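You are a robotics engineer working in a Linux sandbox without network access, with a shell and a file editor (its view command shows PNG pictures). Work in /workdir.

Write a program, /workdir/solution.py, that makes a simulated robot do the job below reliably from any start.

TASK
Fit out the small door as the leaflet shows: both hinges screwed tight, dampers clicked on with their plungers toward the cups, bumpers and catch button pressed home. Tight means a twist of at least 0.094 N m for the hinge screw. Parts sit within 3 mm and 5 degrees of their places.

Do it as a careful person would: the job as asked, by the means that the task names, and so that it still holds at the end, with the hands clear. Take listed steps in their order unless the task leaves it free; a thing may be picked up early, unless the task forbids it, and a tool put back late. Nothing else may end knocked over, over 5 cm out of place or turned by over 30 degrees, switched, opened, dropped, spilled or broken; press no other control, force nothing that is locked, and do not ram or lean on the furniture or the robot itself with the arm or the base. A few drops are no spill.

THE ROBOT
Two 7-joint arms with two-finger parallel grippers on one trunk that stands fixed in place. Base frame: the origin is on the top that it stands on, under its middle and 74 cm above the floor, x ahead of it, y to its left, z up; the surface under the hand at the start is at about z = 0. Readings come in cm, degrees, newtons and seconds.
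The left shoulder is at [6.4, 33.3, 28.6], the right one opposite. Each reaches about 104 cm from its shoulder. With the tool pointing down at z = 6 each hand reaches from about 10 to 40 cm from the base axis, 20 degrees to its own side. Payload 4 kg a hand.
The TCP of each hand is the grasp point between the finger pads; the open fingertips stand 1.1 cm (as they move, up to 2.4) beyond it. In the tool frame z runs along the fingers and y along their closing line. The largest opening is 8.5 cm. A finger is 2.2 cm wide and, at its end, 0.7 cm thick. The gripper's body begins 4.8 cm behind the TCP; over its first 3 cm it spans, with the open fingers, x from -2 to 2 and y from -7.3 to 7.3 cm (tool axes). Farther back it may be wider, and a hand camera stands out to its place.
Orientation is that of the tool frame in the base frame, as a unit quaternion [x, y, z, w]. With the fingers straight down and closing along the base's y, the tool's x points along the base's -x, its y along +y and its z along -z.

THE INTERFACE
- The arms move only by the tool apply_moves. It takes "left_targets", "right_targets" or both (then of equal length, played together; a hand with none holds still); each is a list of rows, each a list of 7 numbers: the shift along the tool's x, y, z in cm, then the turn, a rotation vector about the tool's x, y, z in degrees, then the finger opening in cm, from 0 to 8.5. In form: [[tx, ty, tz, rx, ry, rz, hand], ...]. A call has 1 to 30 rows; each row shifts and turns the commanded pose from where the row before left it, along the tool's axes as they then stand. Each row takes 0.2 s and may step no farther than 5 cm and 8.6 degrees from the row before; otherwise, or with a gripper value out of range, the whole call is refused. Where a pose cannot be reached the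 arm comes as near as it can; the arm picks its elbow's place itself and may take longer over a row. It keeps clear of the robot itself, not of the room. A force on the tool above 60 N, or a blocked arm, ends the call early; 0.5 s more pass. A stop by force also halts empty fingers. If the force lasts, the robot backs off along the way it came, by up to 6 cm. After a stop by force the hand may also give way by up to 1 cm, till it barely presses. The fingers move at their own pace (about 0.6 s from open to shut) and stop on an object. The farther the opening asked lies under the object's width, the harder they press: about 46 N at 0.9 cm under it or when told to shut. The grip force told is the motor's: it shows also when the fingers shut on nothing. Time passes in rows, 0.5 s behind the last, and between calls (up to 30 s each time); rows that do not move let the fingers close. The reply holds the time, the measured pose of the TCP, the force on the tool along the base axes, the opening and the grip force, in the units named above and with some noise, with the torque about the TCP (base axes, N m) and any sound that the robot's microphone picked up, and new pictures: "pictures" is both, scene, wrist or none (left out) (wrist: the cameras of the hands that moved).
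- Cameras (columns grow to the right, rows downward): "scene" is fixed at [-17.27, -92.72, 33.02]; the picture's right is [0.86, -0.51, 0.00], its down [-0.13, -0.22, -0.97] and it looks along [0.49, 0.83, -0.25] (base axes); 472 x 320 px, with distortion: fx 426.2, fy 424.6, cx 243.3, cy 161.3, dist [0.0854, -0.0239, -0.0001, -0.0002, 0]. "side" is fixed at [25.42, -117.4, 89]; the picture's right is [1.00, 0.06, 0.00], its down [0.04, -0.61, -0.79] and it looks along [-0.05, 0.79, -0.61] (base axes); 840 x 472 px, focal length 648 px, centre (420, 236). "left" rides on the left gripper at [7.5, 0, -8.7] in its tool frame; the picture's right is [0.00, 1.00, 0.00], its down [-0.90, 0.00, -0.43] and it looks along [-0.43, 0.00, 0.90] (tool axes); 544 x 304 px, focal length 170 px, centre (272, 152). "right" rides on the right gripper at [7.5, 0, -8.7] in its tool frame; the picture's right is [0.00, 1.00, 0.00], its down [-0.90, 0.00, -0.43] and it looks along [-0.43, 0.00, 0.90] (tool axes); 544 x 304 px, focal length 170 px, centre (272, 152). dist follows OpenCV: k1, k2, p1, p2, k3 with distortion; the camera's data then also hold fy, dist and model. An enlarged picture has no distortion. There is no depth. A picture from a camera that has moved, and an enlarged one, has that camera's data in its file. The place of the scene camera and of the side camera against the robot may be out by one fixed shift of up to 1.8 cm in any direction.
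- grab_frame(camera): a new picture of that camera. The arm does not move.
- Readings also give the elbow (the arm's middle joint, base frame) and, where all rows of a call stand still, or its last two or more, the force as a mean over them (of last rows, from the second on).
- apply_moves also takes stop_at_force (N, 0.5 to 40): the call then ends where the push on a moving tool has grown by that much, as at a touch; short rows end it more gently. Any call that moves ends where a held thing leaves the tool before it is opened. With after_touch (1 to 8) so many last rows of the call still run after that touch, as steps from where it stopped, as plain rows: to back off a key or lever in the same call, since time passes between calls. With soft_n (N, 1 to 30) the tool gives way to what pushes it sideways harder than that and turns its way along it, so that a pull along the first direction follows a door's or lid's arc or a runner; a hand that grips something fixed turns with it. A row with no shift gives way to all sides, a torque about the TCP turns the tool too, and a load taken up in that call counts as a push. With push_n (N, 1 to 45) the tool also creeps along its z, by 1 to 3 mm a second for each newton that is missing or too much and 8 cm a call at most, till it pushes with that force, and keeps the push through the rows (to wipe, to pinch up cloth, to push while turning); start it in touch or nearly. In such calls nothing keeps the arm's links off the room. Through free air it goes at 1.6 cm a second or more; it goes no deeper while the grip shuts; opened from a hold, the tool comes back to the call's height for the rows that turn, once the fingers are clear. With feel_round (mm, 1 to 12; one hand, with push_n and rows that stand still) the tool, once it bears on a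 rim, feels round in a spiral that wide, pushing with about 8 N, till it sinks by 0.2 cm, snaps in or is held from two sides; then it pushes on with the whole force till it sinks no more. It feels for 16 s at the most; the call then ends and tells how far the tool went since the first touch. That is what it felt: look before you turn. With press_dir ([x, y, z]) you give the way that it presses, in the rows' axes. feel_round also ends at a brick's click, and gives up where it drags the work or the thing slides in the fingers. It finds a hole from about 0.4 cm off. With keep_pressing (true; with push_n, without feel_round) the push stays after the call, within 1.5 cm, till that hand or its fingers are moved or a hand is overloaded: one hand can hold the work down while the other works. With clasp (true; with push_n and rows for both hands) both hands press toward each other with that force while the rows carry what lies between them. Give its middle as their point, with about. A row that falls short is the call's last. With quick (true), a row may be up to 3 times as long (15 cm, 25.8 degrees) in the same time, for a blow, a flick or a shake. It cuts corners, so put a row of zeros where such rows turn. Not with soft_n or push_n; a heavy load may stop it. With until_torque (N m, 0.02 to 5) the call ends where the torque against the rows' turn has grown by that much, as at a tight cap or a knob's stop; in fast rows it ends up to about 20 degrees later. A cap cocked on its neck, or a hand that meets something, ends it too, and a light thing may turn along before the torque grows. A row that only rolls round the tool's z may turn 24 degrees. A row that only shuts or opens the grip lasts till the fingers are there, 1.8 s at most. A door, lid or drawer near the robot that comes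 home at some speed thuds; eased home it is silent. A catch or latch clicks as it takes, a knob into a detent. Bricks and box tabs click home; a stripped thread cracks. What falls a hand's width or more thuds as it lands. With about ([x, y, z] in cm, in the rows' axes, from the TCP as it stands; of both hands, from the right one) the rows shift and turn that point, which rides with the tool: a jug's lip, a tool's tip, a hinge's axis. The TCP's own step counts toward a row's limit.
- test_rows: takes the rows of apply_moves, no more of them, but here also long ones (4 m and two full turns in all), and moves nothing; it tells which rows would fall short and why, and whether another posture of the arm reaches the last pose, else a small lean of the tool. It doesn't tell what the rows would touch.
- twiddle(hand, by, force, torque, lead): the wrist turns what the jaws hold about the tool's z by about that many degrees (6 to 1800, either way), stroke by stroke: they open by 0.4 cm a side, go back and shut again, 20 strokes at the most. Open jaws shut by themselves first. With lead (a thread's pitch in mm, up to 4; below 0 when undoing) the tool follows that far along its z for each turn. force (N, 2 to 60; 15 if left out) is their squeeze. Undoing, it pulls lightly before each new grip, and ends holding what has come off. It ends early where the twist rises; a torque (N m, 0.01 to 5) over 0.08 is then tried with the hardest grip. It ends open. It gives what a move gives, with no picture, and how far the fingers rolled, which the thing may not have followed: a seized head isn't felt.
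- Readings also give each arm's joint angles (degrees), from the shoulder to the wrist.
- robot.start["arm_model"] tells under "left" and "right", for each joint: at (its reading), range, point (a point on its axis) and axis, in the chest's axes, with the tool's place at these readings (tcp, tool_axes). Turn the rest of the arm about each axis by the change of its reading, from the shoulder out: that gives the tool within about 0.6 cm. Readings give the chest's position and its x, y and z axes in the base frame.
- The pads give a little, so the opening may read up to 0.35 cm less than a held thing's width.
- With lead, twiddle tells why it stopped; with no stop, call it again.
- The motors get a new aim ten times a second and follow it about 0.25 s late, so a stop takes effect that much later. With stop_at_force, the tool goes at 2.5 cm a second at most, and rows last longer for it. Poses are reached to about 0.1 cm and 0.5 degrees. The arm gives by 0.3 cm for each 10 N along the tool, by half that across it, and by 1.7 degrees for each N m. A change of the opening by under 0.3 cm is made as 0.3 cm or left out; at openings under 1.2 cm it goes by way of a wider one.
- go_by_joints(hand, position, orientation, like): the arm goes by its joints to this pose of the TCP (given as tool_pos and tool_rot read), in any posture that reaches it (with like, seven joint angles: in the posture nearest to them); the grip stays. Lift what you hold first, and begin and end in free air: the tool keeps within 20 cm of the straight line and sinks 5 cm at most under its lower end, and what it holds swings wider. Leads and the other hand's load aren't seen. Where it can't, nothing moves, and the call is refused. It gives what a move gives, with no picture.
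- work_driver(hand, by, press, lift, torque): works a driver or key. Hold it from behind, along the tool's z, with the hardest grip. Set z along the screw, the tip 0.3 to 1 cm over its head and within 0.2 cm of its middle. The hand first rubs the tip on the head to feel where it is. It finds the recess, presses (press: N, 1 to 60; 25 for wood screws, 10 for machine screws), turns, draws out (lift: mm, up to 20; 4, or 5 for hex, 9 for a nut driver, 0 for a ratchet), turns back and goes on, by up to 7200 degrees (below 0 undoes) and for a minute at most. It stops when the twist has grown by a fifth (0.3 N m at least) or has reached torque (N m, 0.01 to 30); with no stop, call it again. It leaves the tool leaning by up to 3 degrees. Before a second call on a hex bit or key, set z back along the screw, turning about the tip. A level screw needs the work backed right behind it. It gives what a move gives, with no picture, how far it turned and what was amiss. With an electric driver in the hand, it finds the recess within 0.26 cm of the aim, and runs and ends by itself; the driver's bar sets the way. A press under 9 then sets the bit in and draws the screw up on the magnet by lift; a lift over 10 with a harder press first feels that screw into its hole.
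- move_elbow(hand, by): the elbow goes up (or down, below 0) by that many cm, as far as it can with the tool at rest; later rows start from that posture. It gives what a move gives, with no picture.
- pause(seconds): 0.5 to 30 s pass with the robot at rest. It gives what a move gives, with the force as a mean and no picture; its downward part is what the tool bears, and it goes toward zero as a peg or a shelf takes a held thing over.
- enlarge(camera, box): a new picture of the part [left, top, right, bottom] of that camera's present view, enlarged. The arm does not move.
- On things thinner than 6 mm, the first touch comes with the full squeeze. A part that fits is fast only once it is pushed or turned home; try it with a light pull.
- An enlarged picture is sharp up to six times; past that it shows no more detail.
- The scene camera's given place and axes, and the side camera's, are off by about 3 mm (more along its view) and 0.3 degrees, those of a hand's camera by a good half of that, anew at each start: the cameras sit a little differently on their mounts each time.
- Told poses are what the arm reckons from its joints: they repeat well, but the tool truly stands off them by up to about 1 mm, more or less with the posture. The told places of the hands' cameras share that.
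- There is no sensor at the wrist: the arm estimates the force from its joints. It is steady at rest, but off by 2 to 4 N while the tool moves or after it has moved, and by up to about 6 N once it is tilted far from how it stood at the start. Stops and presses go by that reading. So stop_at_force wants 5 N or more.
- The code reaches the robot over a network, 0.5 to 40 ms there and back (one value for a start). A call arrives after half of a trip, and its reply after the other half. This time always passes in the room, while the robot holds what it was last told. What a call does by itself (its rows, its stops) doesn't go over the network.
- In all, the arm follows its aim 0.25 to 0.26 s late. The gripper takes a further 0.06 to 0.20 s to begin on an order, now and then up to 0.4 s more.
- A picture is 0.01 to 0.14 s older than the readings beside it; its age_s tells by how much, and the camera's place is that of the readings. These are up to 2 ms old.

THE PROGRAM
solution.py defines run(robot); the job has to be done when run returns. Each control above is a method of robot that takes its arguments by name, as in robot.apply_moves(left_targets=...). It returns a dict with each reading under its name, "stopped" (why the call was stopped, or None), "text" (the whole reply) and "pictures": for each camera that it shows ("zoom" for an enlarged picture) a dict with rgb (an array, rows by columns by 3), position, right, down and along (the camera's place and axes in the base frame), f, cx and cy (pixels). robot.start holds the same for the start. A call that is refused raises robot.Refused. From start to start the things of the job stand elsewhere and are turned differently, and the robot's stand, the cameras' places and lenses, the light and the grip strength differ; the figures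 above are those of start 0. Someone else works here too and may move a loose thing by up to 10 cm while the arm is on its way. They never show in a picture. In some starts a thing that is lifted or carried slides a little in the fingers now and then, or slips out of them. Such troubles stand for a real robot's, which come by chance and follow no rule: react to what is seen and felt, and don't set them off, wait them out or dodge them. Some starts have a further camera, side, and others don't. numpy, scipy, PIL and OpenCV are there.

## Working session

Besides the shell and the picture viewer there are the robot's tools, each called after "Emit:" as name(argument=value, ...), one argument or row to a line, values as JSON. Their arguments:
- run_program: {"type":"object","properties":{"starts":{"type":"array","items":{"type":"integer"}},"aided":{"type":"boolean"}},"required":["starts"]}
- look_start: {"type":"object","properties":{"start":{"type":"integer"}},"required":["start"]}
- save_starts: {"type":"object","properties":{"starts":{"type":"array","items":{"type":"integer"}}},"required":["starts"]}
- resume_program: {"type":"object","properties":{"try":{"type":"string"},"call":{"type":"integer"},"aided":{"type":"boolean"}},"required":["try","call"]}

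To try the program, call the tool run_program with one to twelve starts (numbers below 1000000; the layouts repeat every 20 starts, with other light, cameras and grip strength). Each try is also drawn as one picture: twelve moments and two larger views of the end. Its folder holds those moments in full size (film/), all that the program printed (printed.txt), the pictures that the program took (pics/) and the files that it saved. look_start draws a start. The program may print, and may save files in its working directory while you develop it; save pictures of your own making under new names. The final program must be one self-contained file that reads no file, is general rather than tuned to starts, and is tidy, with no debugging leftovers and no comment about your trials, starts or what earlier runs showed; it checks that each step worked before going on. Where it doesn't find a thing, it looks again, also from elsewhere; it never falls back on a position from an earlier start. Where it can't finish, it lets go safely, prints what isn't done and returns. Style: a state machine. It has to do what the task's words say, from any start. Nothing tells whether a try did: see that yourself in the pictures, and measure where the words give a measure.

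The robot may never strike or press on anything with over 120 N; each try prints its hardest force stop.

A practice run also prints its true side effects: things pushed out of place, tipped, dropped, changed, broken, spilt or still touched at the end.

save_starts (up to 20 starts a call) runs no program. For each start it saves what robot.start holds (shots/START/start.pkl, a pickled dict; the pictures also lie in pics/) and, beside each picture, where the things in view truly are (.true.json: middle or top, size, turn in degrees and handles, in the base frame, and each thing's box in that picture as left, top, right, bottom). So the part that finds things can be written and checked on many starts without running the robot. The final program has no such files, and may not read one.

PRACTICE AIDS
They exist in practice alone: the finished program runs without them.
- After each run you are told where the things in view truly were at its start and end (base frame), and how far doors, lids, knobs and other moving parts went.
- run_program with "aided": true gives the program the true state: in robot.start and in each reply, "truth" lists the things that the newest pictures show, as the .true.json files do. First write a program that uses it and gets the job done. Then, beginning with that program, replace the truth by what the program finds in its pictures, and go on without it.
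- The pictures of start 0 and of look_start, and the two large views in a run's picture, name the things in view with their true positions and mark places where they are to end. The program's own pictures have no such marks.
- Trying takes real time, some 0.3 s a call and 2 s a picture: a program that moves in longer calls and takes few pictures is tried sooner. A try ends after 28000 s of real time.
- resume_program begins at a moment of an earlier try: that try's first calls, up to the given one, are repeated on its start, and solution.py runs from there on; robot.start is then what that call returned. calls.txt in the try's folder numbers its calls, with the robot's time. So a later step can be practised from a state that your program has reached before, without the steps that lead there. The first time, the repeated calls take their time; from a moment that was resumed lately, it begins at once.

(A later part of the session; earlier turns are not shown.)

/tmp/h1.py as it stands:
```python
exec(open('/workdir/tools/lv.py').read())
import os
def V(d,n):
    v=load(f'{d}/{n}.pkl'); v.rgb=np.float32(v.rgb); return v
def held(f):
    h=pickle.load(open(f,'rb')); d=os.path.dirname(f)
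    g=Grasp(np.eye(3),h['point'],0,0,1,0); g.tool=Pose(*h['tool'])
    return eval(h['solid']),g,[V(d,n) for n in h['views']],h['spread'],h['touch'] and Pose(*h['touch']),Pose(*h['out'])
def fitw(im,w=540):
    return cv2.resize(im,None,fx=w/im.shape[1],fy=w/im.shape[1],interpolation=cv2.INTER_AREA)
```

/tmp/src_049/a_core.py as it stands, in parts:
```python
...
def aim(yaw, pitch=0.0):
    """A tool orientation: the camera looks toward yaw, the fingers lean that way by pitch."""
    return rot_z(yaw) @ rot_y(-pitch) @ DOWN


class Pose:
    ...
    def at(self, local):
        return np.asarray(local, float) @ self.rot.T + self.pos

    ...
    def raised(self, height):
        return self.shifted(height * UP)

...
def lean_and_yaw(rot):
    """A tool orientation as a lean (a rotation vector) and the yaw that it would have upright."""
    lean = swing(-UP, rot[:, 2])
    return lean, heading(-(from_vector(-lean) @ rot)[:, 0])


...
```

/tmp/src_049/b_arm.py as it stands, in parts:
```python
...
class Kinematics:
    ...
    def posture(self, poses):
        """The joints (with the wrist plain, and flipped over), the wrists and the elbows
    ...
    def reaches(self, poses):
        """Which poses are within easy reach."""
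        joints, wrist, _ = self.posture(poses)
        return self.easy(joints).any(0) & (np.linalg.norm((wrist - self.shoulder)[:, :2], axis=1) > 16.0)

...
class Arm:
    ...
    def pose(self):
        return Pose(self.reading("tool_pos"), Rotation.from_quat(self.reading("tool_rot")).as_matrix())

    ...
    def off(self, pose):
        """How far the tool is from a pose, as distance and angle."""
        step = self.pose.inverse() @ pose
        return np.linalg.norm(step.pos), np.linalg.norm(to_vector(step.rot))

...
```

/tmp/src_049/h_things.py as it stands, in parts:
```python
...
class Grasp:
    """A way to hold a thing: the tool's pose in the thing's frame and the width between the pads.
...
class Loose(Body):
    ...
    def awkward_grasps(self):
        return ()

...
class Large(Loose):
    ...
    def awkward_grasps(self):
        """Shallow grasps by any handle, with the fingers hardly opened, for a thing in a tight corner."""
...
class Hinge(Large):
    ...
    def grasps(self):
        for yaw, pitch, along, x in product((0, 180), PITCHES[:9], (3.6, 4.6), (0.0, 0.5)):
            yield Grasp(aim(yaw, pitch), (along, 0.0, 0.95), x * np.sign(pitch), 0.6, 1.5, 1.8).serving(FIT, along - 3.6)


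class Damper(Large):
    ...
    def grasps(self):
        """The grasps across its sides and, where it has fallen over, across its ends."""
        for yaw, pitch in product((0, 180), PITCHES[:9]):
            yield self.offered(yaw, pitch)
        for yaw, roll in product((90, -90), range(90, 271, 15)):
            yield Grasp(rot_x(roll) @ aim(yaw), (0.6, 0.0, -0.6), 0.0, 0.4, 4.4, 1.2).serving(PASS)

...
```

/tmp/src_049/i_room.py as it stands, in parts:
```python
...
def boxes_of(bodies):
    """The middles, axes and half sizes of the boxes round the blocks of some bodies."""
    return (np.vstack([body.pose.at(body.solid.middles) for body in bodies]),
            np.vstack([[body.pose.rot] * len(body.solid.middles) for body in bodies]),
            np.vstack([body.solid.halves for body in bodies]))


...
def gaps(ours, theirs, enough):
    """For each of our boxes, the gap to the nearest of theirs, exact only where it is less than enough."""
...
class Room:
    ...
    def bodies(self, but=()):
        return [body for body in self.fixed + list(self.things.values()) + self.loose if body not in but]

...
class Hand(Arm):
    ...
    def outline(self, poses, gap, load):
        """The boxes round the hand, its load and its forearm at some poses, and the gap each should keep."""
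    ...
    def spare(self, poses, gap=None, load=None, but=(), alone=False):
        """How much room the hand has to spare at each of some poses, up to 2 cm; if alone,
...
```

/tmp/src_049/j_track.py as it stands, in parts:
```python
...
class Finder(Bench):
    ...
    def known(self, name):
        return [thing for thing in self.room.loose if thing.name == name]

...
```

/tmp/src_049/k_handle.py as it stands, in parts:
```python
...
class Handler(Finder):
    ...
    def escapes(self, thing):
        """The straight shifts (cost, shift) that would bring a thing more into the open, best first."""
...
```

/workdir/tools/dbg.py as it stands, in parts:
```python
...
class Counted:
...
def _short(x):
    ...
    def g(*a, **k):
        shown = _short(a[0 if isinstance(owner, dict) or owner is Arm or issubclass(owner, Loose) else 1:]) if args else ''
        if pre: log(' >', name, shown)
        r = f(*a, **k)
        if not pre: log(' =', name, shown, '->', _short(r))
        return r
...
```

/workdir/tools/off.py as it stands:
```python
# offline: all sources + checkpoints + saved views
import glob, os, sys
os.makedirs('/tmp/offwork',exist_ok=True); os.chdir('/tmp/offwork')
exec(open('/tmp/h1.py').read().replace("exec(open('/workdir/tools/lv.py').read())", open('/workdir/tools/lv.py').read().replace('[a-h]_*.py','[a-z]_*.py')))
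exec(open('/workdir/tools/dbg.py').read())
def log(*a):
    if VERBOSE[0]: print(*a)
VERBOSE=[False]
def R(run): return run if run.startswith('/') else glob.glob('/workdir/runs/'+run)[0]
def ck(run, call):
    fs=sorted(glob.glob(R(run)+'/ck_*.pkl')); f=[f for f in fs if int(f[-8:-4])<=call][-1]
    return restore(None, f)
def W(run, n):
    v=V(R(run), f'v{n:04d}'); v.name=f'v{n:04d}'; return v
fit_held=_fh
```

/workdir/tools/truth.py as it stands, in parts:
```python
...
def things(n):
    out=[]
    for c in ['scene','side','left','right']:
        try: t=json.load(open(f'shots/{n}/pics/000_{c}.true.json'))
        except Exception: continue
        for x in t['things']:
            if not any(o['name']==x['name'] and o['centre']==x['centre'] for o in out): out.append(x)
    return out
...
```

```bash
cd /workdir && tools/lq 049_start2011 1400 1460 | cut -c1-200 | head -40; grep -n "catch button" runs/049_start2011/log.txt | head -5 | cut -c1-200; echo; tools/lq 049_start2012 2780 2935 | cut -c1-200 | head -50
```

```text
fNone 1412 = fit_standing (. [ 40.45 -10.6 2.33]y-82.6 v1412) -> ([ 40.41 -10.66 2.33]y-82.6 0.42)
1412 STATE PRESS bumper 2
1413 grip right 0.0 [ 0.9 0.5 -0.5]
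f0.14 1427 = press (right (15.00 25.00 35.00 45.00)) -> None
1428 STATE PICK catch button 1
1428 TROUBLE the catch button can't be grasped where it seems to be
1428 STATE SEEK catch button 1
1439 = identify_small ([ 29.73 -23.51 0. ] . (catch button)) -> catch button180@[ 29.75 -23.53 0.35]y-179.9
1439 STATE PICK catch button 1
1439 TROUBLE the catch button can't be grasped where it seems to be
1439 STATE SEEK catch button 1
1447 = identify_small ([ 29.75 -23.53 0. ] . (catch button)) -> catch button180@[ 29.75 -23.53 0.35]y-179.9
1447 STATE PICK catch button 1
1447 TROUBLE the catch button can't be grasped where it seems to be
1447 STATE SEEK catch button 1
1455 = identify_small ([ 29.75 -23.53 0. ] . (catch button)) -> catch button180@[ 29.73 -23.55 0.35]y180.0
1455 STATE PICK catch button 1
1455 TROUBLE the catch button can't be grasped where it seems to be
1455 STATE SEEK catch button 1
8:[119 198s]  = identify_small ((v0115 v0119) [ 29.83 -23.55   0.  ] . (screw screw screw screw bumper bumper catch button)) -> catch button180@[ 29.74 -23.53   0.35]y-179.9t0.0
9:[127 210s]  = identify_small ((v0123 v0127) [ 29.8  -23.55   0.  ] . (screw screw screw screw bumper bumper)) -> catch button180@[ 29.73 -23.51   0.35]y179.9t0.0
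323:[1428 1754s] STATE PICK catch button 1 cpu 138
324:[1428 1754s] TROUBLE the catch button can't be grasped where it seems to be
325:[1428 1754s] STATE SEEK catch button 1 cpu 145

2780 grip left 0.0 [-2. -0.9 -4.3]
f0.13 2795 = press (left (15.00 25.00 35.00 45.00)) -> None
2796 STATE PICK bumper 1
2796 > pick (right bumper0@[ 28.87 -22.68 2.68]y0.0 Fw1.2c0.3) lean [ 0. -0. 0.] yaw 140 spare [1.89]
2803 = refit (bumper0@[ 28.87 -22.68 2.68]y0.0 v2803 .) -> 1.07
fNone 2811 grip right 1.18 [-0.4 1.3 1.8]
2812 STATE FIT bumper 1
f0.00 2834 = held (v2834) shift [-0.11 -0.01 -0. ] turn [ 1.22 -0.13 0.01] score 0.75
f0.51 f0.56 f0.55 f0.60 f0.51 f0.56 fNone 2900 = fit_standing (. [ 42.16 -13.14 2.33]y174.5 v2900) -> ([ 42.12 -13.23 2.33]y174.5 0.51)
2900 STATE PRESS bumper 1
2901 grip right 0.0 [-0.4 1.3 -1. ]
f0.11 2915 = press (right (15.00 25.00 35.00 45.00)) -> None
2916 STATE PICK bumper 2
2916 > pick (right bumper67@[ 36.22 -36.49 0.66]y7.7t67.0 Mw1.3c5.9) lean [ 6. -7. 0.] yaw -15 spare [0.41]
2922 = refit (bumper67@[ 36.22 -36.49 0.66]y7.7t67.0 v2922 .) -> 1.09
fNone 2929 grip right 1.29 [-0.9 0.5 -0.1]
2930 STATE SET_DOWN bumper 2
2930 TROUBLE there is no room to put the bumper down
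2930 STATE RETREAT bumper 2
2932 STATE SET_DOWN bumper 2
2932 TROUBLE there is no room to put the bumper down
2932 STATE RETREAT bumper 2
2932 STATE SET_DOWN bumper 2
2932 TROUBLE there is no room to put the bumper down
2932 STATE RETREAT bumper 2
2932 STATE SET_DOWN bumper 2
2932 TROUBLE there is no room to put the bumper down
2932 STATE RETREAT bumper 2
2932 STATE SET_DOWN bumper 2
2932 TROUBLE there is no room to put the bumper down
2932 STATE RETREAT bumper 2
2932 STATE SET_DOWN bumper 2
2932 TROUBLE there is no room to put the bumper down
2932 STATE RETREAT bumper 2
2932 STATE SET_DOWN bumper 2
2932 TROUBLE there is no room to put the bumper down
2932 STATE RETREAT bumper 2
2932 STATE SET_DOWN bumper 2
2932 TROUBLE there is no room to put the bumper down
2932 STATE RETREAT bumper 2
2932 STATE SET_DOWN bumper 2
2932 TROUBLE there is no room to put the bumper down
2932 STATE RETREAT bumper 2
2932 STATE SET_DOWN bumper 2
2932 TROUBLE there is no room to put the bumper down
2932 STATE RETREAT bumper 2
```

```bash
cd /workdir && cat src/h_things.py
```

```text
# ----------------------------------------------------------------------------- the things to be handled

FIT, PASS, MOVE = range(3)      # a grasp serves to fit a thing, to pass it to the other hand, or only to move it

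PITCHES = (0, -10, 10, -20, 20, -30, 30, -40, 40, -50, 50)
OFFSETS = (0.0, -0.45, 0.45, -0.85, 0.85)


class Grasp:
    """A way to hold a thing: the tool's pose in the thing's frame and the width between the pads.
    A point of the thing lies between the pads, x off their middle and depth behind their tips."""

    def __init__(self, rot, point, x, depth, width, slack):
        self.tool = Pose(point - rot @ [x, 0.0, fingertip(width) - depth], rot)
        self.point, self.width, self.opening = np.array(point, float), width, round(width + slack, 2)
        self.use, self.cost, self.failures = FIT, 0.6 * abs(x), 0

    @property
    def tips(self):
        return self.tool.at(corners(span(PAD), (0.0,), (fingertip(self.width),)))

    def serving(self, use, cost=0.0):
        self.use, self.cost = use, self.cost + cost
        return self


class Loose(Body):
    """A thing that rests on a ground of some height. The hand looks at it from its standoff
    before it takes it, knows it where it fits with its likeness, and frees it by its lift.
    Its play tells how far it may shift and turn between the pads."""

    standoff, likeness, lift = 3.0, 0.45, 2.5

    def __init__(self, name, solid, pose, ground):
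        super().__init__(solid, pose)
        self.name, self.whole, self.ground = name, solid, ground

    @property
    def middle(self):
        return self.pose.at(self.solid.middles[0])

    def awkward_grasps(self):
        return ()

    def to_put_down(self):
        """A copy of it in the posture in which it is to be put down."""
        return copy(self)


class Large(Loose):
    """A hinge or a damper, which may lie askew. It is sought within its reach, where its least area shows.
    Each of its handles is a point, the axis along which the fingers close on it, and the width there."""

    def __init__(self, pose, room):
        super().__init__(type(self).__name__.lower(), self.shape, pose, 0.0)
        self.ground = ground_at(self.middle, room.grounds)

    @classmethod
    def lying(cls, ground, *rots):
        return [Pose((ground - (cls.shape.corners @ rot[2]).min()) * UP, rot) for rot in rots]

    @staticmethod
    def sight(sight, point):
        return sight

    def fit(self, sights, spread):
        """Moves it to where some pictures show it, and tells how clearly they do."""
        guess, middle = self.pose, self.solid.corners.mean(0)

        def place(x):
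            rot = rot_z(x[3]) @ guess.rot @ rot_y(x[4]) @ rot_x(x[5])
            return Pose(guess.at(middle) + x[:3] - rot @ middle, rot)

        self.pose, _ = fit(self.solid, place, spread, sights, 0.01)
        return clarity(self.solid, self.pose, sights)

    def refit(self, view, room):
        point = np.r_[self.middle[:2], self.ground]
        return self.fit([self.sight(sight_of(view, point, room, self), point)], (0.5, 0.5, 0.1, 4.0, 1.0, 1.0))

    def awkward_grasps(self):
        """Shallow grasps by any handle, with the fingers hardly opened, for a thing in a tight corner."""
        for (point, axis, width), side in product(self.handles, (-1, 1)):
            across = side * self.pose.rot[:, axis]
            tilt = self.pose.rot.T @ from_vector(swing(level(heading(across)), across))
            for pitch, roll, depth, slack in product(PITCHES[:9], (0, -12, 12), (-0.1, 0.3), (0.6, 1.2)):
                if abs(across[2]) < 0.7:
                    rot = tilt @ aim(heading(across) - 90.0, pitch) @ rot_x(roll)
                    cost = 3.0 + 0.1 * (abs(roll) + width) - depth - slack
                    yield Grasp(rot, point, 0.0, depth, width, slack).serving(MOVE, cost)


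class Hinge(Large):
    shape, reach, least_area, likeness, askew = HINGE, 9.0, 5.0, 0.25, 1.0
    play = 0.7, 0.1, 0.01, 1.0, 8.0, 1.0
    handles = [((along, 0.0, 0.87), 1, 1.5) for along in (3.0, 4.2, 5.4, 6.8)] + [((0.0, 0.0, -0.6), 1, 6.22)]

    @classmethod
    def rests(cls, ground):
        sunk = [Pose((ground + 0.2) * UP, rot_y(3.0))] * (ground > 0.0)
        return cls.lying(ground, rot_y(-4.0), rot_y(16.0)) + sunk

    def grasps(self):
        for yaw, pitch, along, x in product((0, 180), PITCHES[:9], (3.6, 4.6), (0.0, 0.5)):
            yield Grasp(aim(yaw, pitch), (along, 0.0, 0.95), x * np.sign(pitch), 0.6, 1.5, 1.8).serving(FIT, along - 3.6)


class Damper(Large):
    shape, reach, least_area, likeness, askew = DAMPER, 5.0, 1.0, 0.25, 0.1
    play = 0.6, 0.1, 0.01, 1.0, 8.0, 1.0
    handles = [((along, 0.0, -0.6), 1, 2.2) for along in (-1.4, 0.0, 1.4)]
    handles += [((0.6, 0.0, -0.6), 0, 4.4), ((0.0, 0.0, -1.0), 2, 2.0), ((2.9, 0.0, -0.6), 1, 1.32), ((2.9, 0.0, -0.6), 2, 0.74)]

    @staticmethod
    def sight(sight, point):
        return Sight(sight.view, black(sight.view, point), sight.hiders)

    @classmethod
    def rests(cls, ground):
        on_rail = [Pose((RAIL_TOP + 1.3) * UP)] * (ground == BOARD_TOP)
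        return cls.lying(ground, *(rot_x(roll) for roll in (0, 90, 180, 270))) + on_rail

    def grasps(self):
        """The grasps across its sides and, where it has fallen over, across its ends."""
        for yaw, pitch in product((0, 180), PITCHES[:9]):
            yield self.offered(yaw, pitch)
        for yaw, roll in product((90, -90), range(90, 271, 15)):
            yield Grasp(rot_x(roll) @ aim(yaw), (0.6, 0.0, -0.6), 0.0, 0.4, 4.4, 1.2).serving(PASS)

    def offered(self, yaw, pitch):
        """A grasp from above."""
        return Grasp(aim(yaw, pitch), (0.0, 0.0, -0.5), 0.01 * pitch, 0.45, 2.2, 1.2)


class Driver(Loose):
    """The electric screwdriver. It is held so that its bar does not hide the bit from the camera."""

    standoff, lift = 4.0, 9.5

    def __init__(self, pose):
        super().__init__("screwdriver", DRIVER_ZONE, pose, 0.0)
        self.whole = DRIVER_IN_HAND

    def grasps(self):
        for yaw in (90.0, -90.0):
            yield Grasp(aim(yaw), (0.0, 0.0, -2.3), 0.0, fingertip(4.2), 4.2, 2.0)

    def refit(self, view, room):
        self.pose, score = fit_driver(view, self.pose)
        return score


class Part(Loose):
    """A screw, bumper or button, tilted so far from upright. Of one that stands in a hole, only the cap shows."""

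    standoff, lift = 0.0, 2.0
    play = 0.5, 0.08, 0.01, 7.0, 10.0, 0.1

    def __init__(self, peg, pose, tilt, ground):
        in_hole = not tilt and pose.pos[2] - ground < peg.tip - 0.2
        super().__init__(peg.name, peg.cap if in_hole else peg.solid, pose, ground)
        self.peg, self.whole, self.tilt = peg, peg.solid, tilt

    def fit(self, sight, reach, angle):
        """Moves it to where a picture shows it, and tells how well it fits there."""
        self.pose, score = fit(self.solid, slide(self.pose), (reach, reach, angle if self.tilt % 180 else 0.1), [sight])
        return score

    def refit(self, view, room):
        sight = sight_of(view, np.r_[self.pose.pos[:2], self.ground], room, self)
        share = sight.share(self.solid, self.pose)
        return HIDDEN + (self.fit(sight, 0.45, 12.0) - HIDDEN) / share if share > 0.2 else self.likeness

    def grasps(self):
        """The grasps across its head or its stem."""
        peg, inward, lies = self.peg, self.pose.rot.T, self.tilt % 180
        along = heading(self.pose.rot[:, 2]) if lies else self.pose.yaw
        for yaw, pitch, x in product(range(0, 360, 180 if lies else 20), PITCHES + (-60,), OFFSETS):
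            rot = inward @ aim(along + yaw, pitch)
            head = Grasp(rot, (0.0, 0.0, 0.0), x, 0.36 if lies and peg is BUTTON else 0.25, 2.0 * peg.radius, 0.9)
            upright = rot[2, 2] < -0.7 and head.tips[:, 2].min() + peg.tip > 0.7
            stem_hidden = 0.07 * max(0.0, -pitch)
            yield head.serving(FIT, 2.0 * (1.0 + rot[2, 2]) + stem_hidden) if upright else head.serving(MOVE)
            stem = Grasp(rot, (0.0, 0.0, 0.28 - peg.tip), x, 0.28, STEM, 1.0)
            if self.tilt == 180.0 and stem.tips[:, 2].max() < -peg.head / 2 - 0.22:
                yield stem.serving(PASS, 0.06 * max(0.0, 30.0 - abs(pitch)))
        if 75.0 < self.tilt < 100.0:
            point = np.array([0.0, 0.0, 0.3 - peg.tip])
            depth = min(0.4, self.pose.at(point)[2] - self.ground - 0.03)
            for yaw, side in ((0.0, -1.0), (180.0, 1.0)):
                x = side * (PAD - (0.42 if peg is SCREW else 0.3))
                yield Grasp(inward @ aim(along + yaw), point, x, depth, STEM, 1.0).serving(PASS, -0.5 * side)

    def awkward_grasps(self):
        """Grasps from any side, on whatever comes between the pads, for a part in a tight corner."""
        points = self.pose.at(self.solid.points)
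        middle = self.pose.pos if self.tilt % 180 == 0 else points.mean(0)
        for yaw, pitch, roll in product(range(0, 360, 15), PITCHES + (-5, 5, -15, 15), (0, -8, 8)):
            rot = aim(yaw, pitch) @ rot_x(roll)
            local = (points - middle) @ rot
            reach = np.ptp(local[:, 1]) / 2 + 0.4 + PAD_THICKNESS
            for x in OFFSETS + (-1.15, 1.15):
                lowest = middle[2] - x * rot[2, 0] - PAD * abs(rot[2, 0]) - reach * abs(rot[2, 1])
                depth = (self.ground + 0.06 - lowest) / rot[2, 2]
                inside = np.minimum(PAD - np.abs(local[:, 0] + x), depth - local[:, 2])
                held, near = local[inside > 0.17], local[inside > -0.1]
                if len(held) > 8 and np.ptp(held[:, 1]) > max(0.45, np.ptp(near[:, 1]) - 0.2):
                    ends = [held[side * held[:, 1] > (side * held[:, 1]).max() - 0.05].mean(0) for side in (-1, 1)]
                    skew = np.linalg.norm(swing(ends[1] - ends[0], (0.0, 1.0, 0.0)))
                    point, width = middle + rot[:, 1] * (ends[0][1] + ends[1][1]) / 2, np.ptp(held[:, 1])
                    grasp = Grasp(self.pose.rot.T @ rot, self.pose.local(point), x, depth, width, 0.7 + -width % 0.25)
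                    yield grasp.serving(MOVE, 2.0 + 0.1 * (abs(roll) + skew) + 12.0 * max(0.0, 0.45 - len(held) / len(points)))

    def to_put_down(self):
        """A bumper that rests on its tip is laid level, so that its stem can be taken."""
        if self.peg is BUMPER and 0.0 < self.tilt < 90.0:
            return Part(BUMPER, self.pose @ Pose(np.zeros(3), rot_y(self.tilt - 90.0)), 90.0, self.ground)
        return copy(self)

    def offered(self, yaw, pitch):
        """A grasp from above that leaves the stem to the other hand."""
        depth = self.peg.tip - 0.9 - 0.005 * abs(pitch)
        return Grasp(aim(yaw, pitch), (0.0, 0.0, 0.0), 0.75 * np.sign(pitch), depth, 2.0 * self.peg.radius, 0.8)
```

```bash
cd /workdir && cat > /tmp/a1.py <<'E'
exec(open('/workdir/tools/off.py').read())
job=ck('049_start2011',1428)
for k,b in job.things.items(): print(k,_short(b.pose))
for l in job.room.loose: print(_short(l), l.ground)
th=job.known('catch button')[0]
for name,gs in (('grasps',list(th.grasps())),('awk',list(th.awkward_grasps()))):
    gs=[g for g in gs if th.pose.at(g.tips)[:, 2].min() > th.ground + 0.02]
    for hand in job.hands:
        poses=[th.pose@g.tool for g in gs]
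        r=hand.kin.reaches(poses)
        sp=np.array([hand.spare([p.raised(0.2)],g.opening,None,[th],True)[0] for p,g in zip(poses,gs)])
        i=np.argsort(-np.where(r,sp,-9))[:3]
        print(name,hand.name,len(gs),r.sum(),[(round(sp[k],2),lean_and_yaw(poses[k].rot)[0].round(),round(lean_and_yaw(poses[k].rot)[1])) for k in i])
print(job.escapes(th)[:5])
E
python3 /tmp/a1.py; cat /tmp/b4.py | head -20; python3 /tmp/b4.py 049_start2011:1435,1439,119 
```

```text
door [29.62  0.59  1.9 ]y-82.6t0.0
leaflet [46.  -1.5  0. ]y0.0t35.5
hand driver [ 35.2 -31.4  19.6]y-177.8t0.0
block [ 34.48 -27.58   7.  ]y-177.8t0.0
hinge board [28.7  29.21  2.2 ]y5.1t0.0
screw board [ 21.04 -27.53   2.2 ]y-0.3t0.0
fitted hinge 1 [20.49  7.97  2.15]y-173.2t0.0
fitted hinge 2 [22.68 -8.87  2.15]y-171.9t0.0
fitted screw 1 [20.21 10.35  2.3 ]y-173.3t0.0
fitted screw 2 [20.78  5.59  2.3 ]y-173.1t0.0
fitted screw 3 [22.36 -6.5   2.3 ]y-172.2t0.0
fitted screw 4 [ 23.02 -11.24   2.3 ]y-171.8t0.0
driver [ 34.15 -23.46  22.6 ]y-178.3t0.0
fitted damper 1 [15.63  7.39  5.17]y6.8t0.0
fitted damper 2 [17.83 -9.56  5.17]y8.1t0.0
fitted bumper 1 [37.23 14.19  2.33]y-82.6t0.0
fitted bumper 2 [ 40.45 -10.6    2.33]y-82.6t0.0
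exec(open('/workdir/tools/off.py').read())
ims=[]
for a in sys.argv[1:]:
    run,ns=a.split(':')
    for n in ns.split(','):
        v=W(run,int(n)); ims.append(cv2.resize(np.clip(v.rgb,0,255).astype(np.uint8),None,fx=380/v.rgb.shape[0],fy=380/v.rgb.shape[0]))
cv2.imwrite('/workdir/view/a.png',np.hstack(ims)[...,::-1])Traceback (most recent call last):
  File "/tmp/a1.py", line 5, in <module>
    th=job.known('catch button')[0]
       ~~~~~~~~~~~~~~~~~~~~~~~~~^^^
IndexError: list index out of range
Traceback (most recent call last):
  File "/tmp/b4.py", line 6, in <module>
    v=W(run,int(n)); ims.append(cv2.resize(np.clip(v.rgb,0,255).astype(np.uint8),None,fx=380/v.rgb.shape[0],fy=380/v.rgb.shape[0]))
  File "<string>", line 14, in W
  File "<string>", line 68, in V
  File "<string>", line 5, in load
FileNotFoundError: [Errno 2] No such file or directory: '/workdir/runs/049_start2011/v1435.pkl'
```

```bash
cd /workdir && ls runs/049_start2011/ | grep -E "v14[23]|ck_14[23]" | tr '\n' ' '; sed -i "s/ck('049_start2011',1428)/ck('049_start2011',1440)/" /tmp/a1.py; python3 /tmp/a1.py | tail -7;  python3 /tmp/b4.py 049_start2011:1439,115,119
```

```text
ck_1428.pkl ck_1439.pkl v1432.pkl v1432.png v1439.pkl v1439.png fitted screw 3 [22.36 -6.5   2.3 ]y-172.2t0.0
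fitted screw 4 [ 23.02 -11.24   2.3 ]y-171.8t0.0
driver [ 34.15 -23.46  22.6 ]y-178.3t0.0
fitted damper 1 [15.63  7.39  5.17]y6.8t0.0
fitted damper 2 [17.83 -9.56  5.17]y8.1t0.0
fitted bumper 1 [37.23 14.19  2.33]y-82.6t0.0
fitted bumper 2 [ 40.45 -10.6    2.33]y-82.6t0.0Traceback (most recent call last):
  File "/tmp/a1.py", line 5, in <module>
    th=job.known('catch button')[0]
       ~~~~~~~~~~~~~~~~~~~~~~~~~^^^
IndexError: list index out of range
```

View /workdir/view/a.png

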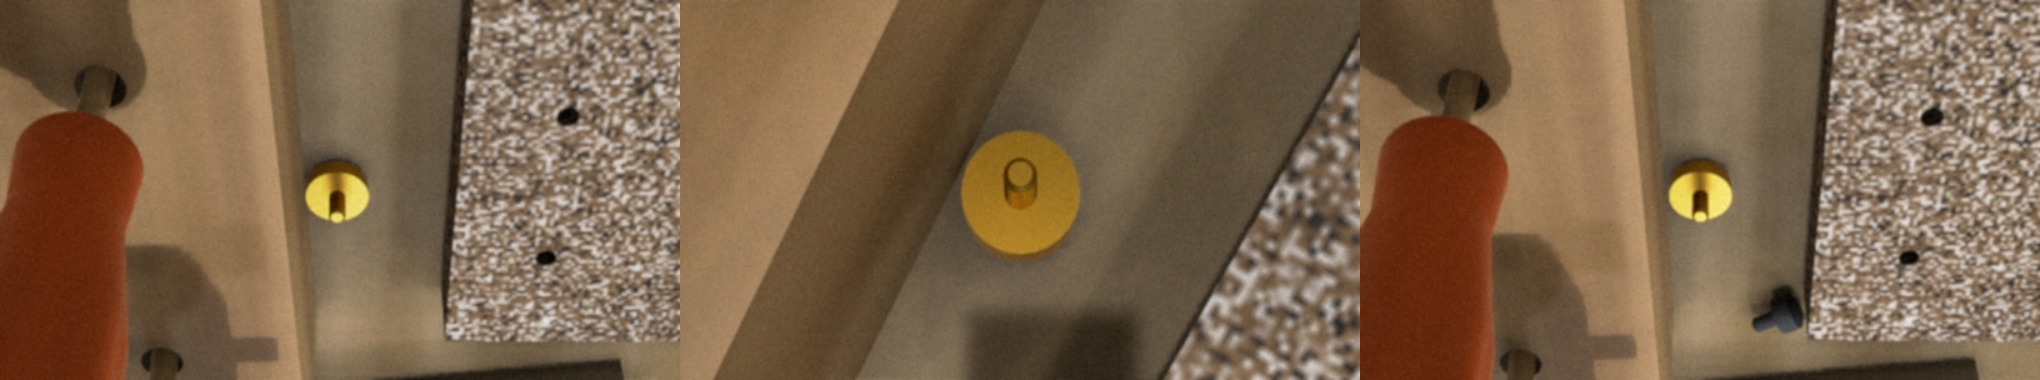

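```bash
cd /workdir && cat > /tmp/a1.py <<'E'
exec(open('/workdir/tools/off.py').read())
job=ck('049_start2011',1439)
th=job.missing[0][0]; job.room.loose.append(th); print(_short(th))
for name,gs in (('grasps',list(th.grasps())),('awk',list(th.awkward_grasps()))):
    gs=[g for g in gs if th.pose.at(g.tips)[:, 2].min() > th.ground + 0.02]
    for hand in job.hands:
        poses=[th.pose@g.tool for g in gs]
        r=hand.kin.reaches(poses)
        sp=np.array([hand.spare([p.raised(0.2)],g.opening,None,[th],True)[0] for p,g in zip(poses,gs)])
        i=np.argsort(-np.where(r,sp,-9))[:4]
        print(name,hand.name,len(gs),r.sum(),[(round(sp[k],2),gs[k].use,lean_and_yaw(poses[k].rot)[0].round(),round(lean_and_yaw(poses[k].rot)[1])) for k in i])
        k=i[0]
        boxes,m=hand.outline([poses[k]],gs[k].opening,None)
        for n,b in list(job.things.items()):
            g=gaps(boxes,boxes_of([b]),4.0)-m
            if g.min()<0.5: print('   ',n,g.min().round(2),g.argmin())
print([(round(c,1),s.round(1)) for c,s in job.escapes(th)[:5]])
E
python3 /tmp/a1.py; grep -h "pick (.*catch button" runs/*_start*11/log.txt | cut -c1-170; cat src/c_shapes.py | sed -n 60,185p
```

```text
catch button180@[ 29.75 -23.53   0.35]y-179.9t0.0
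grasps left 486 396 [(np.float64(-0.99), 1, array([  0., -20.,   0.]), 0), (np.float64(-1.17), 2, array([  0., -20.,   0.]), 0), (np.float64(-1.29), 1, array([-10., -28.,   0.]), -20), (np.float64(-1.48), 1, array([-32., -38.,   0.]), 140)]
    block -0.99 1
    driver -0.57 9
grasps right 486 199 [(np.float64(-1.17), 1, array([-32., -38.,   0.]), 140), (np.float64(-1.49), 1, array([-32., -38.,   0.]), -40), (np.float64(-1.88), 1, array([-52., -30.,   0.]), 120), (np.float64(-2.23), 1, array([-43., -25.,   0.]), 120)]
    block -1.17 4
    screw board 0.16 5
awk left 1816 1493 [(np.float64(-0.43), 2, array([  0., -20.,   0.]), 0), (np.float64(-0.67), 2, array([  5., -19.,   0.]), 15), (np.float64(-0.87), 2, array([ -8., -29.,   0.]), -15), (np.float64(-0.89), 2, array([  0., -15.,   0.]), 0)]
    block -0.08 1
    driver -0.43 9
awk right 1816 789 [(np.float64(-1.18), 2, array([-33., -38.,   0.]), -34), (np.float64(-1.18), 2, array([-33., -38.,   0.]), 146), (np.float64(-1.62), 2, array([-33., -38.,   0.]), 146), (np.float64(-1.62), 2, array([-33., -38.,   0.]), -34)]
    door -1.27 15
    block -1.18 3
    screw board -0.34 4
    fitted hinge 2 0.26 15
    fitted damper 2 -0.49 16
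[(np.float64(-4.1), array([-1. , -3.9,  0. ])), (np.float64(-3.7), array([-1.3, -2.2,  0. ])), (np.float64(-3.4), array([-1.2,  2.2,  0. ])), (np.float64(-4.2), array([-1.6, -5.8,  0. ])), (np.float64(-3.6), array([-2. , -3.5,  0. ]))]
            away, slope = eye[:2] - (x, y), (r1 - r0) / (z1 - z0)
            cosine = (r0 + slope * (eye[2] - z0)) / max(np.linalg.norm(away), 1e-6)
            for sign in (-1.0, 1.0) if abs(cosine) < 1.0 else ():
                out = level(heading(away) + sign * np.degrees(np.arccos(cosine)))
                edges.append(stretch(r0 * out + (x, y, z0), r1 * out + (x, y, z1), 0.7 * self.step))
        points, tangents = (np.vstack(column) for column in zip(*edges))
        across = np.cross(tangents, unit(points - eye))
        seen = (self.entry(eye, points) > 1.0 - 0.04 / np.linalg.norm(eye)) & (np.linalg.norm(across, axis=1) > 0.3)
        points, tangents, across = points[seen], tangents[seen], unit(across[seen])
        inner, outer = (np.isfinite(self.entry(eye, points + s * 0.4 * self.step * across)) for s in (-1, 1))
        return points, tangents, across, inner.astype(float) - outer


class Body:
    """A shape at a pose."""

    def __init__(self, solid, pose):
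        self.solid, self.pose = solid, pose

    @property
    def blocks(self):
        return [self.pose.at(block) for block in self.solid.blocks]

    def hides(self, eye, points):
        return self.solid.entry(self.pose.local(eye), self.pose.local(points)) < 1.0


def span(half):
    return -half, half


def fingertip(gap):
    """How far the fingertips stand beyond the TCP at an opening."""
    return 2.4 - 5.715 + np.sqrt(5.715 ** 2 - (gap / 2.0 - 0.55) ** 2)


PAD = 1.1                 # half the width of a finger's pad
PAD_THICKNESS = 0.75
SHUT_TIPS = corners(span(PAD), span(PAD_THICKNESS), (fingertip(0.0) - 0.7, fingertip(0.0)))


@lru_cache(maxsize=None)
def fingers(gap):
    """The pads, the links behind them and the palm, in the tool frame."""
    tip, half = fingertip(gap), gap / 2.0
    boxes = []
    for x, inner, outer, low, high in ((PAD, 0.0, PAD_THICKNESS, 0.0, 3.8), (0.8, 0.7, 1.5, 0.55, 4.0),
                                       (2.0, 0.0, 3.2, 3.7, 5.4), (2.0, 0.0, 4.7 - 0.4 * half, 5.4, tip + 7.0)):
        boxes += [(span(x), (s * (half + inner), s * (half + outer)), (tip - high, tip - low)) for s in (-1, 1)]
    return Solid(boxes + [(span(2.0), span(max(6.4, half + 3.0)), (-8.5, -5.8))], step=5.0)


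# The door: the origin is the middle of its top face, the cups lie toward -y.
DOOR_TOP = 1.9
HINGE_SEATS = np.array([[-8.5, -8.1, 0.0], [8.5, -8.1, 0.0]])       # between each hinge's screw holes
CUPS = np.array([[-8.5, -9.05, 0.0], [8.5, -9.05, 0.0]])
SCREW_HOLES = np.array([[-10.9, -8.1, 0.0], [-6.1, -8.1, 0.0], [6.1, -8.1, 0.0], [10.9, -8.1, 0.0]])
BUMPER_HOLES = np.array([[-12.5, 9.3, 0.0], [12.5, 9.3, 0.0]])
BUTTON_HOLE = np.array([0.0, 9.3, 0.0])
DOOR_HOLES = np.vstack([SCREW_HOLES, BUMPER_HOLES, BUTTON_HOLE])
HOLE_RADIUS = 0.24
DOOR = Solid([(span(15.0), span(11.3), (-DOOR_TOP, 0.0))], step=0.8)

# The boards that the parts come on, and the block with the screwdrivers: the origin is on top.
BOARD_TOP, RAIL_TOP = 2.2, 3.4
SCREW_BOARD = Solid([(span(5.5), span(8.5), (-BOARD_TOP, 0.0))], step=0.5)
HINGE_BOARD = Solid([(span(11.0), span(8.5), (-BOARD_TOP, 0.0))], step=0.5)
BLOCK_TOP = 7.0
BLOCK = Solid([(span(3.5), span(9.5), (-BLOCK_TOP, 0.0))], step=0.5)

# The leaflet: the origin is the middle of its foot; it leans back toward x.
LEAFLET = Solid([((0.0, 0.3), span(21.0), (0.0, 32.5))], step=1.0)
LEAFLET_LEAN = 35.5
LEAFLET_ZONE = Solid([((-0.5, 8.0), span(26.0), (-2.0, 33.0))], step=100.0)

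# The screwdrivers: the origin is on top of the handle; the electric one's bar lies along x.
DRIVER_TOP, DRIVER_LENGTH = 22.6, 22.0
DRIVER = Solid([(span(2.0), span(2.0), (-11.5, -0.3))], step=0.4)
HAND_DRIVER_TOP = 19.6
HAND_DRIVER = Solid(rounds=[(0.0, 0.0, -10.0, 1.2, 0.0, 1.5)], step=0.4)

# A hinge: the origin is on top of its flange, between the screw holes; x runs along its arm.
FLANGE = 0.25
FLANGE_HOLES = np.array([[0.0, -2.4, 0.0], [0.0, 2.4, 0.0]])
CUP = np.array([0.95, 0.0, 0.0])
ARM_TOP = 1.53
HINGE = Solid([((1.45, 7.9), span(0.75), (0.2, ARM_TOP)),
               ((0.63, 1.5), (0.43, 0.58), (-0.1, 0.6)), ((0.63, 1.5), (-0.58, -0.43), (-0.1, 0.6)),
               (span(0.91), (1.55, 3.11), (-FLANGE, 0.0)), (span(0.91), (-3.11, -1.55), (-FLANGE, 0.0))],
              [(0.95, 0.0, -FLANGE, 1.85, 0.0, 1.85), (0.95, 0.0, -1.38, 1.72, -FLANGE, 1.72)],
              [(0.95, 0.0, 0.0, 1.55), (0.0, -2.4, 0.0, 0.3), (0.0, 2.4, 0.0, 0.3)], step=0.25)

# A damper: the origin is on top of its body; x runs toward the plunger.
DAMPER = Solid([(span(1.56), span(1.06), (-1.15, -0.03)), ((1.56, 2.74), span(0.66), (-0.97, -0.23)),
                (span(1.38), (0.86, 1.06), (-1.98, -1.15)), (span(1.38), (-1.06, -0.86), (-1.98, -1.15))],
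               step=0.2, seams=(span(1.4), span(1.1), (-1.2, -1.1)))


STEM = 0.5                # how thick the stem of a screw, bumper or button is
CHAMFER = 0.075           # at its tip


class Peg:
    """A screw, bumper or button. Its origin is the middle of its head, and its stem runs along -z.
    It lies at one of some tilts (rests), or stands in its board with the origin so high above it."""

    def __init__(self, name, radius, head, crown, stem, rests, stands, recesses=()):
        self.name, self.radius, self.head, self.rests, self.stands = name, radius, head, rests, stands
        self.top, self.tip = head / 2 + crown[0], head / 2 + stem
        self.length = self.top + self.tip
        rounds = [(0.0, 0.0, -head / 2, radius, head / 2, radius), (0.0, 0.0, head / 2, radius, self.top, crown[1])]
        circles = [(0.0, 0.0, self.top, recess) for recess in recesses]
        shaft, collar = ((0.0, 0.0, -low, STEM / 2, -head / 2, STEM / 2) for low in (self.tip - CHAMFER, stands))
        point = (0.0, 0.0, -self.tip, STEM / 2 - CHAMFER, CHAMFER - self.tip, STEM / 2)
        self.solid, self.cap = Solid((), [shaft, *rounds, point], circles, 0.1), Solid((), [collar, *rounds], circles, 0.1)

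    def lying(self, place, tilt, yaw):
        """Its pose on a surface: tilted from upright, with the stem toward yaw."""
        rot = rot_z(yaw) @ rot_y(-tilt)
        return Pose(place - UP * (self.solid.corners @ rot[2]).min(), rot)


SCREW = Peg("screw", 0.45, 0.3, (0.12, 0.37), 1.3, (80.0, 180.0), 0.67, [0.28])
BUMPER = Peg("bumper", 0.6, 0.56, (0.14, 0.48), 0.9, (90.0, 67.0, 180.0), 0.48)
BUTTON = Peg("catch button", 0.9, 0.5, (0.1, 0.8), 0.9, (52.0, 90.0, 180.0), 0.45)
PEGS = (SCREW, BUMPER, BUTTON)
```

```bash
cd /workdir && cat > /tmp/a2.py <<'E'
exec(open('/workdir/tools/off.py').read())
job=ck('049_start2011',1439)
th=job.missing[0][0]; job.room.loose.append(th)
names={id(b):n for n,b in job.things.items()}
for k,b in enumerate(job.room.fixed): names[id(b)]=f'fixed{k}'
for hand in job.hands:
  for yaw in (0,180):
    for pitch in ((-15,-20,-25,-30,-35,-40,-50) if yaw==0 else (15,20,25,30,35,40,50)):
        best=None
        for x in (0,.45,.85,1.15,-.45,-.85,-1.15):
            g=Grasp(th.pose.rot.T@aim(yaw+2,pitch),(0,0,0.0),x,0.25,1.8,0.7)
            p=th.pose@g.tool
            low=th.pose.at(g.tips)[:,2].min()
            p=p.raised(max(0.06-low,0))
            boxes,m=hand.outline([p],g.opening,None)
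            r={}
            for b in job.room.bodies([th])[1:]:
                gg=gaps(boxes,boxes_of([b]),4.0)-m
                if gg.min()<0.3: r[names.get(id(b))]=(round(float(gg.min()),2),int(gg.argmin()))
            sp=hand.spare([p.raised(0.2)],g.opening,None,[th],True)[0]
            if best is None or sp>best[0]: best=(sp,x,low,r,hand.kin.reaches([p])[0],hand.kin.posture([p])[0][0,0].round())
        print(hand.name,yaw,pitch,f'{best[0]:.2f} x{best[1]} low {best[2]:.2f}',*best[3:])
E
python3 /tmp/a2.py
```

```text
left 0 -15 -6.37 x1.15 low -0.47 {'hand driver': (-0.5, 8), 'block': (-3.5, 5), 'driver': (-6.37, 14)} True [ 59.  63.   0.  55. -14.  70. 125.]
left 0 -20 -5.26 x1.15 low -0.65 {'hand driver': (-0.51, 8), 'block': (-3.85, 5), 'driver': (-5.26, 14)} True [ 57.  66.   0.  50. -18.  75. 127.]
left 0 -25 -4.87 x0.45 low -0.53 {'hand driver': (-0.51, 8), 'block': (-3.53, 5), 'driver': (-4.87, 12)} True [ 56.  69.   0.  46. -21.  80. 129.]
left 0 -30 -4.71 x1.15 low -0.99 {'hand driver': (-0.51, 8), 'block': (-4.34, 4), 'driver': (-4.71, 16)} True [ 54.  73.   0.  39. -24.  87. 130.]
left 0 -35 -4.17 x0.45 low -0.74 {'hand driver': (-0.51, 8), 'block': (-4.1, 5), 'driver': (-4.17, 9)} True [ 52.  76.   0.  33. -28.  92. 130.]
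left 0 -40 -4.17 x-0.85 low -0.00 {'hand driver': (-0.51, 8), 'block': (-3.64, 6), 'driver': (-4.17, 9)} True [ 52.  80.   0.  28. -31.  97. 130.]
left 0 -50 -4.75 x0.45 low -1.00 {'leaflet': (-4.61, 17), 'hand driver': (-0.51, 8), 'block': (-4.64, 4), 'driver': (-4.75, 15)} False [ 48.  95.   0.   0. -41. 116. 122.]
left 180 15 -6.37 x-1.15 low -0.47 {'hand driver': (-0.5, 8), 'block': (-3.5, 4), 'driver': (-6.37, 14)} True [ 59.  63.   0.  55. -14.  70. -55.]
left 180 20 -5.26 x-1.15 low -0.65 {'hand driver': (-0.51, 8), 'block': (-3.85, 4), 'driver': (-5.26, 14)} True [ 57.  66.   0.  50. -18.  75. -53.]
left 180 25 -4.87 x-0.45 low -0.53 {'hand driver': (-0.51, 8), 'block': (-3.53, 4), 'driver': (-4.87, 12)} True [ 56.  69.   0.  46. -21.  80. -51.]
left 180 30 -4.17 x-1.15 low -0.99 {'hand driver': (-0.51, 8), 'block': (-4.34, 5), 'driver': (-4.17, 9)} True [ 54.  73.   0.  39. -24.  87. -50.]
left 180 35 -4.17 x-0.45 low -0.74 {'hand driver': (-0.51, 8), 'block': (-4.1, 4), 'driver': (-4.17, 9)} True [ 52.  76.   0.  33. -28.  92. -50.]
left 180 40 -4.17 x0 low -0.55 {'hand driver': (-0.51, 8), 'block': (-3.98, 4), 'driver': (-4.17, 9)} True [ 51.  81.   0.  26. -31.  99. -51.]
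left 180 50 -4.05 x1.15 low 0.23 {'leaflet': (-3.68, 17), 'hand driver': (-0.51, 8), 'block': (-4.25, 6), 'driver': (-3.1, 9)} False [ 49.  95.   0.   0. -41. 115. -59.]
right 0 -15 -6.37 x1.15 low -0.47 {'hand driver': (-0.5, 8), 'block': (-3.5, 5), 'driver': (-6.37, 14)} False [ 16.  36.  -0. 125.  -7.  33. 172.]
right 0 -20 -5.26 x1.15 low -0.65 {'hand driver': (-0.51, 8), 'block': (-3.85, 5), 'driver': (-5.26, 14)} False [ 15.  39.  -0. 121.  -7.  40. 173.]
right 0 -25 -4.87 x0.45 low -0.53 {'hand driver': (-0.51, 8), 'block': (-3.53, 5), 'driver': (-4.87, 12)} False [ 15.  42.  -0. 117.  -7.  46. 174.]
right 0 -30 -4.71 x1.15 low -0.99 {'hand driver': (-0.51, 8), 'block': (-4.34, 4), 'driver': (-4.71, 16)} False [ 14.  45.  -0. 111.  -7.  53. 174.]
right 0 -35 -4.17 x0.45 low -0.74 {'hand driver': (-0.51, 8), 'block': (-4.1, 5), 'driver': (-4.17, 9)} False [ 13.  48.  -0. 108.  -8.  59. 175.]
right 0 -40 -4.17 x-0.85 low -0.00 {'hand driver': (-0.51, 8), 'block': (-3.64, 6), 'driver': (-4.17, 9)} False [ 13.  51.  -0. 105.  -8.  64. 175.]
right 0 -50 -4.75 x0.45 low -1.00 {'leaflet': (-3.51, 17), 'hand driver': (-0.51, 8), 'block': (-4.64, 4), 'driver': (-4.75, 15)} False [ 12.  59.  -0.  94.  -8.  77. 175.]
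right 180 15 -6.37 x-1.15 low -0.47 {'hand driver': (-0.5, 8), 'block': (-3.5, 4), 'driver': (-6.37, 14)} True [ 16.  36.  -0. 125.  -7.  33.  -8.]
right 180 20 -5.26 x-1.15 low -0.65 {'hand driver': (-0.51, 8), 'block': (-3.85, 4), 'driver': (-5.26, 14)} True [ 15.  39.  -0. 121.  -7.  40.  -7.]
right 180 25 -4.87 x-0.45 low -0.53 {'hand driver': (-0.51, 8), 'block': (-3.53, 4), 'driver': (-4.87, 12)} True [ 15.  42.  -0. 117.  -7.  46.  -6.]
right 180 30 -4.17 x-1.15 low -0.99 {'hand driver': (-0.51, 8), 'block': (-4.34, 5), 'driver': (-4.17, 9)} True [ 14.  45.  -0. 111.  -7.  53.  -6.]
right 180 35 -4.17 x-0.45 low -0.74 {'hand driver': (-0.51, 8), 'block': (-4.1, 4), 'driver': (-4.17, 9)} True [ 13.  48.  -0. 108.  -8.  59.  -5.]
right 180 40 -4.17 x0 low -0.55 {'hand driver': (-0.51, 8), 'block': (-3.98, 4), 'driver': (-4.17, 9)} True [ 13.  51.  -0. 104.  -8.  65.  -5.]
right 180 50 -4.05 x1.15 low 0.23 {'leaflet': (-2.63, 17), 'hand driver': (-0.51, 8), 'block': (-4.25, 6), 'driver': (-3.1, 9)} True [12. 58. -0. 96. -8. 76. -5.]
```

```bash
cd /workdir && sed -i 's/if yaw==0 else/if yaw!=0 else/' /tmp/a2.py && python3 /tmp/a2.py | cut -c1-170
```

```text
left 0 15 -0.30 x-1.15 low -0.47 {'driver': (-0.3, 9)} True [76. 55.  0. 75. 20. 49. 89.]
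left 0 20 0.20 x-0.85 low -0.55 {'driver': (0.26, 9)} True [78. 55.  0. 76. 27. 48. 82.]
left 0 25 -0.88 x0.85 low 0.02 {'block': (-0.88, 1), 'driver': (-0.44, 9)} True [80. 56.  0. 77. 34. 49. 75.]
left 0 30 -3.34 x1.15 low 0.16 {'fixed1': (-0.52, 17), 'fixed4': (-1.68, 17), 'fixed5': (-1.69, 17), 'block': (-1.07, 1), 'driver': (0.21, 9)} True [82. 57.  0. 78. 41. 5
left 0 35 -4.15 x1.15 low 0.17 {'fixed1': (-1.73, 17), 'fixed4': (-1.99, 17), 'fixed5': (-3.65, 17), 'block': (-0.98, 1)} True [84. 58.  0. 78. 47. 52. 61.]
left 0 40 -4.85 x1.15 low 0.19 {'fixed1': (-2.9, 17), 'fixed4': (-4.34, 17), 'fixed5': (-4.15, 17), 'block': (-0.88, 1), 'screw board': (-0.42, 15)} True [87. 60.  0. 78.
left 0 50 -5.23 x1.15 low 0.23 {'fixed1': (-5.23, 17), 'fixed4': (-4.15, 17), 'fixed5': (-4.16, 17), 'block': (-0.63, 1), 'screw board': (-2.35, 15)} True [91. 64.  0. 78
left 180 -15 -4.51 x1.15 low -0.47 {'driver': (-4.51, 15)} True [ 76.  55.   0.  75.  20.  49. -91.]
left 180 -20 -3.42 x1.15 low -0.65 {'screw board': (0.19, 0), 'driver': (-3.42, 15)} True [ 79.  55.   0.  76.  27.  48. -99.]
left 180 -25 -2.55 x0.85 low -0.70 {'fixed1': (-0.19, 17), 'fixed4': (-0.81, 17), 'fixed5': (-0.82, 17), 'driver': (-2.55, 15)} True [  81.   56.    0.   77.   34.   49. 
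left 180 -30 -3.34 x-1.15 low 0.16 {'fixed1': (-0.52, 17), 'fixed4': (-1.68, 17), 'fixed5': (-1.69, 17), 'block': (-1.07, 0), 'driver': (-3.11, 15)} True [  82.   57.    
left 180 -35 -4.15 x-1.15 low 0.17 {'fixed1': (-1.73, 17), 'fixed4': (-1.99, 17), 'fixed5': (-3.65, 17), 'block': (-0.98, 0), 'driver': (-1.81, 15)} True [  84.   58.    
left 180 -40 -4.85 x-1.15 low 0.19 {'fixed1': (-2.9, 17), 'fixed4': (-4.34, 17), 'fixed5': (-4.15, 17), 'block': (-0.88, 0), 'screw board': (0.09, 4), 'driver': (-0.49, 1
left 180 -50 -5.23 x-1.15 low 0.23 {'fixed1': (-5.23, 17), 'fixed4': (-4.15, 17), 'fixed5': (-4.16, 17), 'block': (-0.63, 0), 'screw board': (-0.44, 4)} True [  91.   64.
right 0 15 -0.30 x-1.15 low -0.47 {'driver': (-0.3, 9)} False [ 33.  35.  -0. 158. -17. -27. 165.]
right 0 20 0.20 x-1.15 low -0.65 {'screw board': (0.19, 1)} False [ 39.  41.  -0. 164. -18. -42. 158.]
right 0 25 0.19 x-0.45 low -0.53 {'fixed4': (0.18, 17), 'fixed5': (0.18, 17)} False [ 44.  50.  -0. 168. -19. -59. 151.]
right 0 30 -0.93 x0.85 low 0.01 {'fixed4': (-0.91, 17), 'fixed5': (-0.9, 17), 'block': (-0.81, 1)} False [ 48.  62.  -0. 171. -22. -76. 143.]
right 0 35 -1.36 x1.15 low 0.17 {'fixed4': (-0.91, 13), 'fixed5': (-1.36, 13), 'block': (-0.98, 1)} False [  57.   93.   -0. -180.  -30. -111.  118.]
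right 0 40 -2.75 x1.15 low 0.19 {'fixed4': (-2.82, 17), 'fixed5': (-2.82, 17), 'block': (-0.88, 1), 'screw board': (-0.42, 15)} False [  69.  103.   -0.  180.  -41. -115.
right 0 50 -8.83 x-1.15 low -1.53 {'fixed1': (-8.83, 17), 'fixed4': (-3.77, 17), 'fixed5': (-3.77, 17), 'screw board': (-1.33, 15)} False [105. 115.  -0. 177. -48. -94.  
right 180 -15 -4.51 x1.15 low -0.47 {'driver': (-4.51, 15)} False [ 33.  35.  -0. 158. -17. -27. -15.]
right 180 -20 -3.42 x1.15 low -0.65 {'screw board': (0.19, 0), 'driver': (-3.42, 15)} False [ 39.  41.  -0. 164. -18. -42. -22.]
right 180 -25 -2.28 x1.15 low -0.83 {'fixed4': (-0.34, 17), 'fixed5': (-0.33, 17), 'screw board': (0.07, 0), 'driver': (-2.28, 15)} False [ 46.  52.  -0. 169. -19. -61. -
right 180 -30 -1.64 x0.85 low -0.84 {'fixed4': (-1.58, 17), 'fixed5': (-1.57, 17), 'screw board': (0.17, 0), 'driver': (-1.38, 15)} False [ 54.  72.  -0. 175. -23. -88. -
right 180 -35 -1.57 x-0.85 low 0.00 {'fixed4': (-1.16, 13), 'fixed5': (-1.54, 13), 'block': (-0.74, 0), 'screw board': (0.22, 4), 'driver': (-1.57, 15)} False [  58.   93
right 180 -40 -2.75 x-1.15 low 0.19 {'fixed4': (-2.82, 17), 'fixed5': (-2.82, 17), 'block': (-0.88, 0), 'screw board': (0.09, 4), 'driver': (-0.49, 15)} False [  69.  103
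right 180 -50 -8.83 x1.15 low -1.53 {'fixed1': (-8.83, 17), 'fixed4': (-3.77, 17), 'fixed5': (-3.77, 17), 'screw board': (-0.61, 4)} False [ 105.  115.   -0.  177.  -48. 
```

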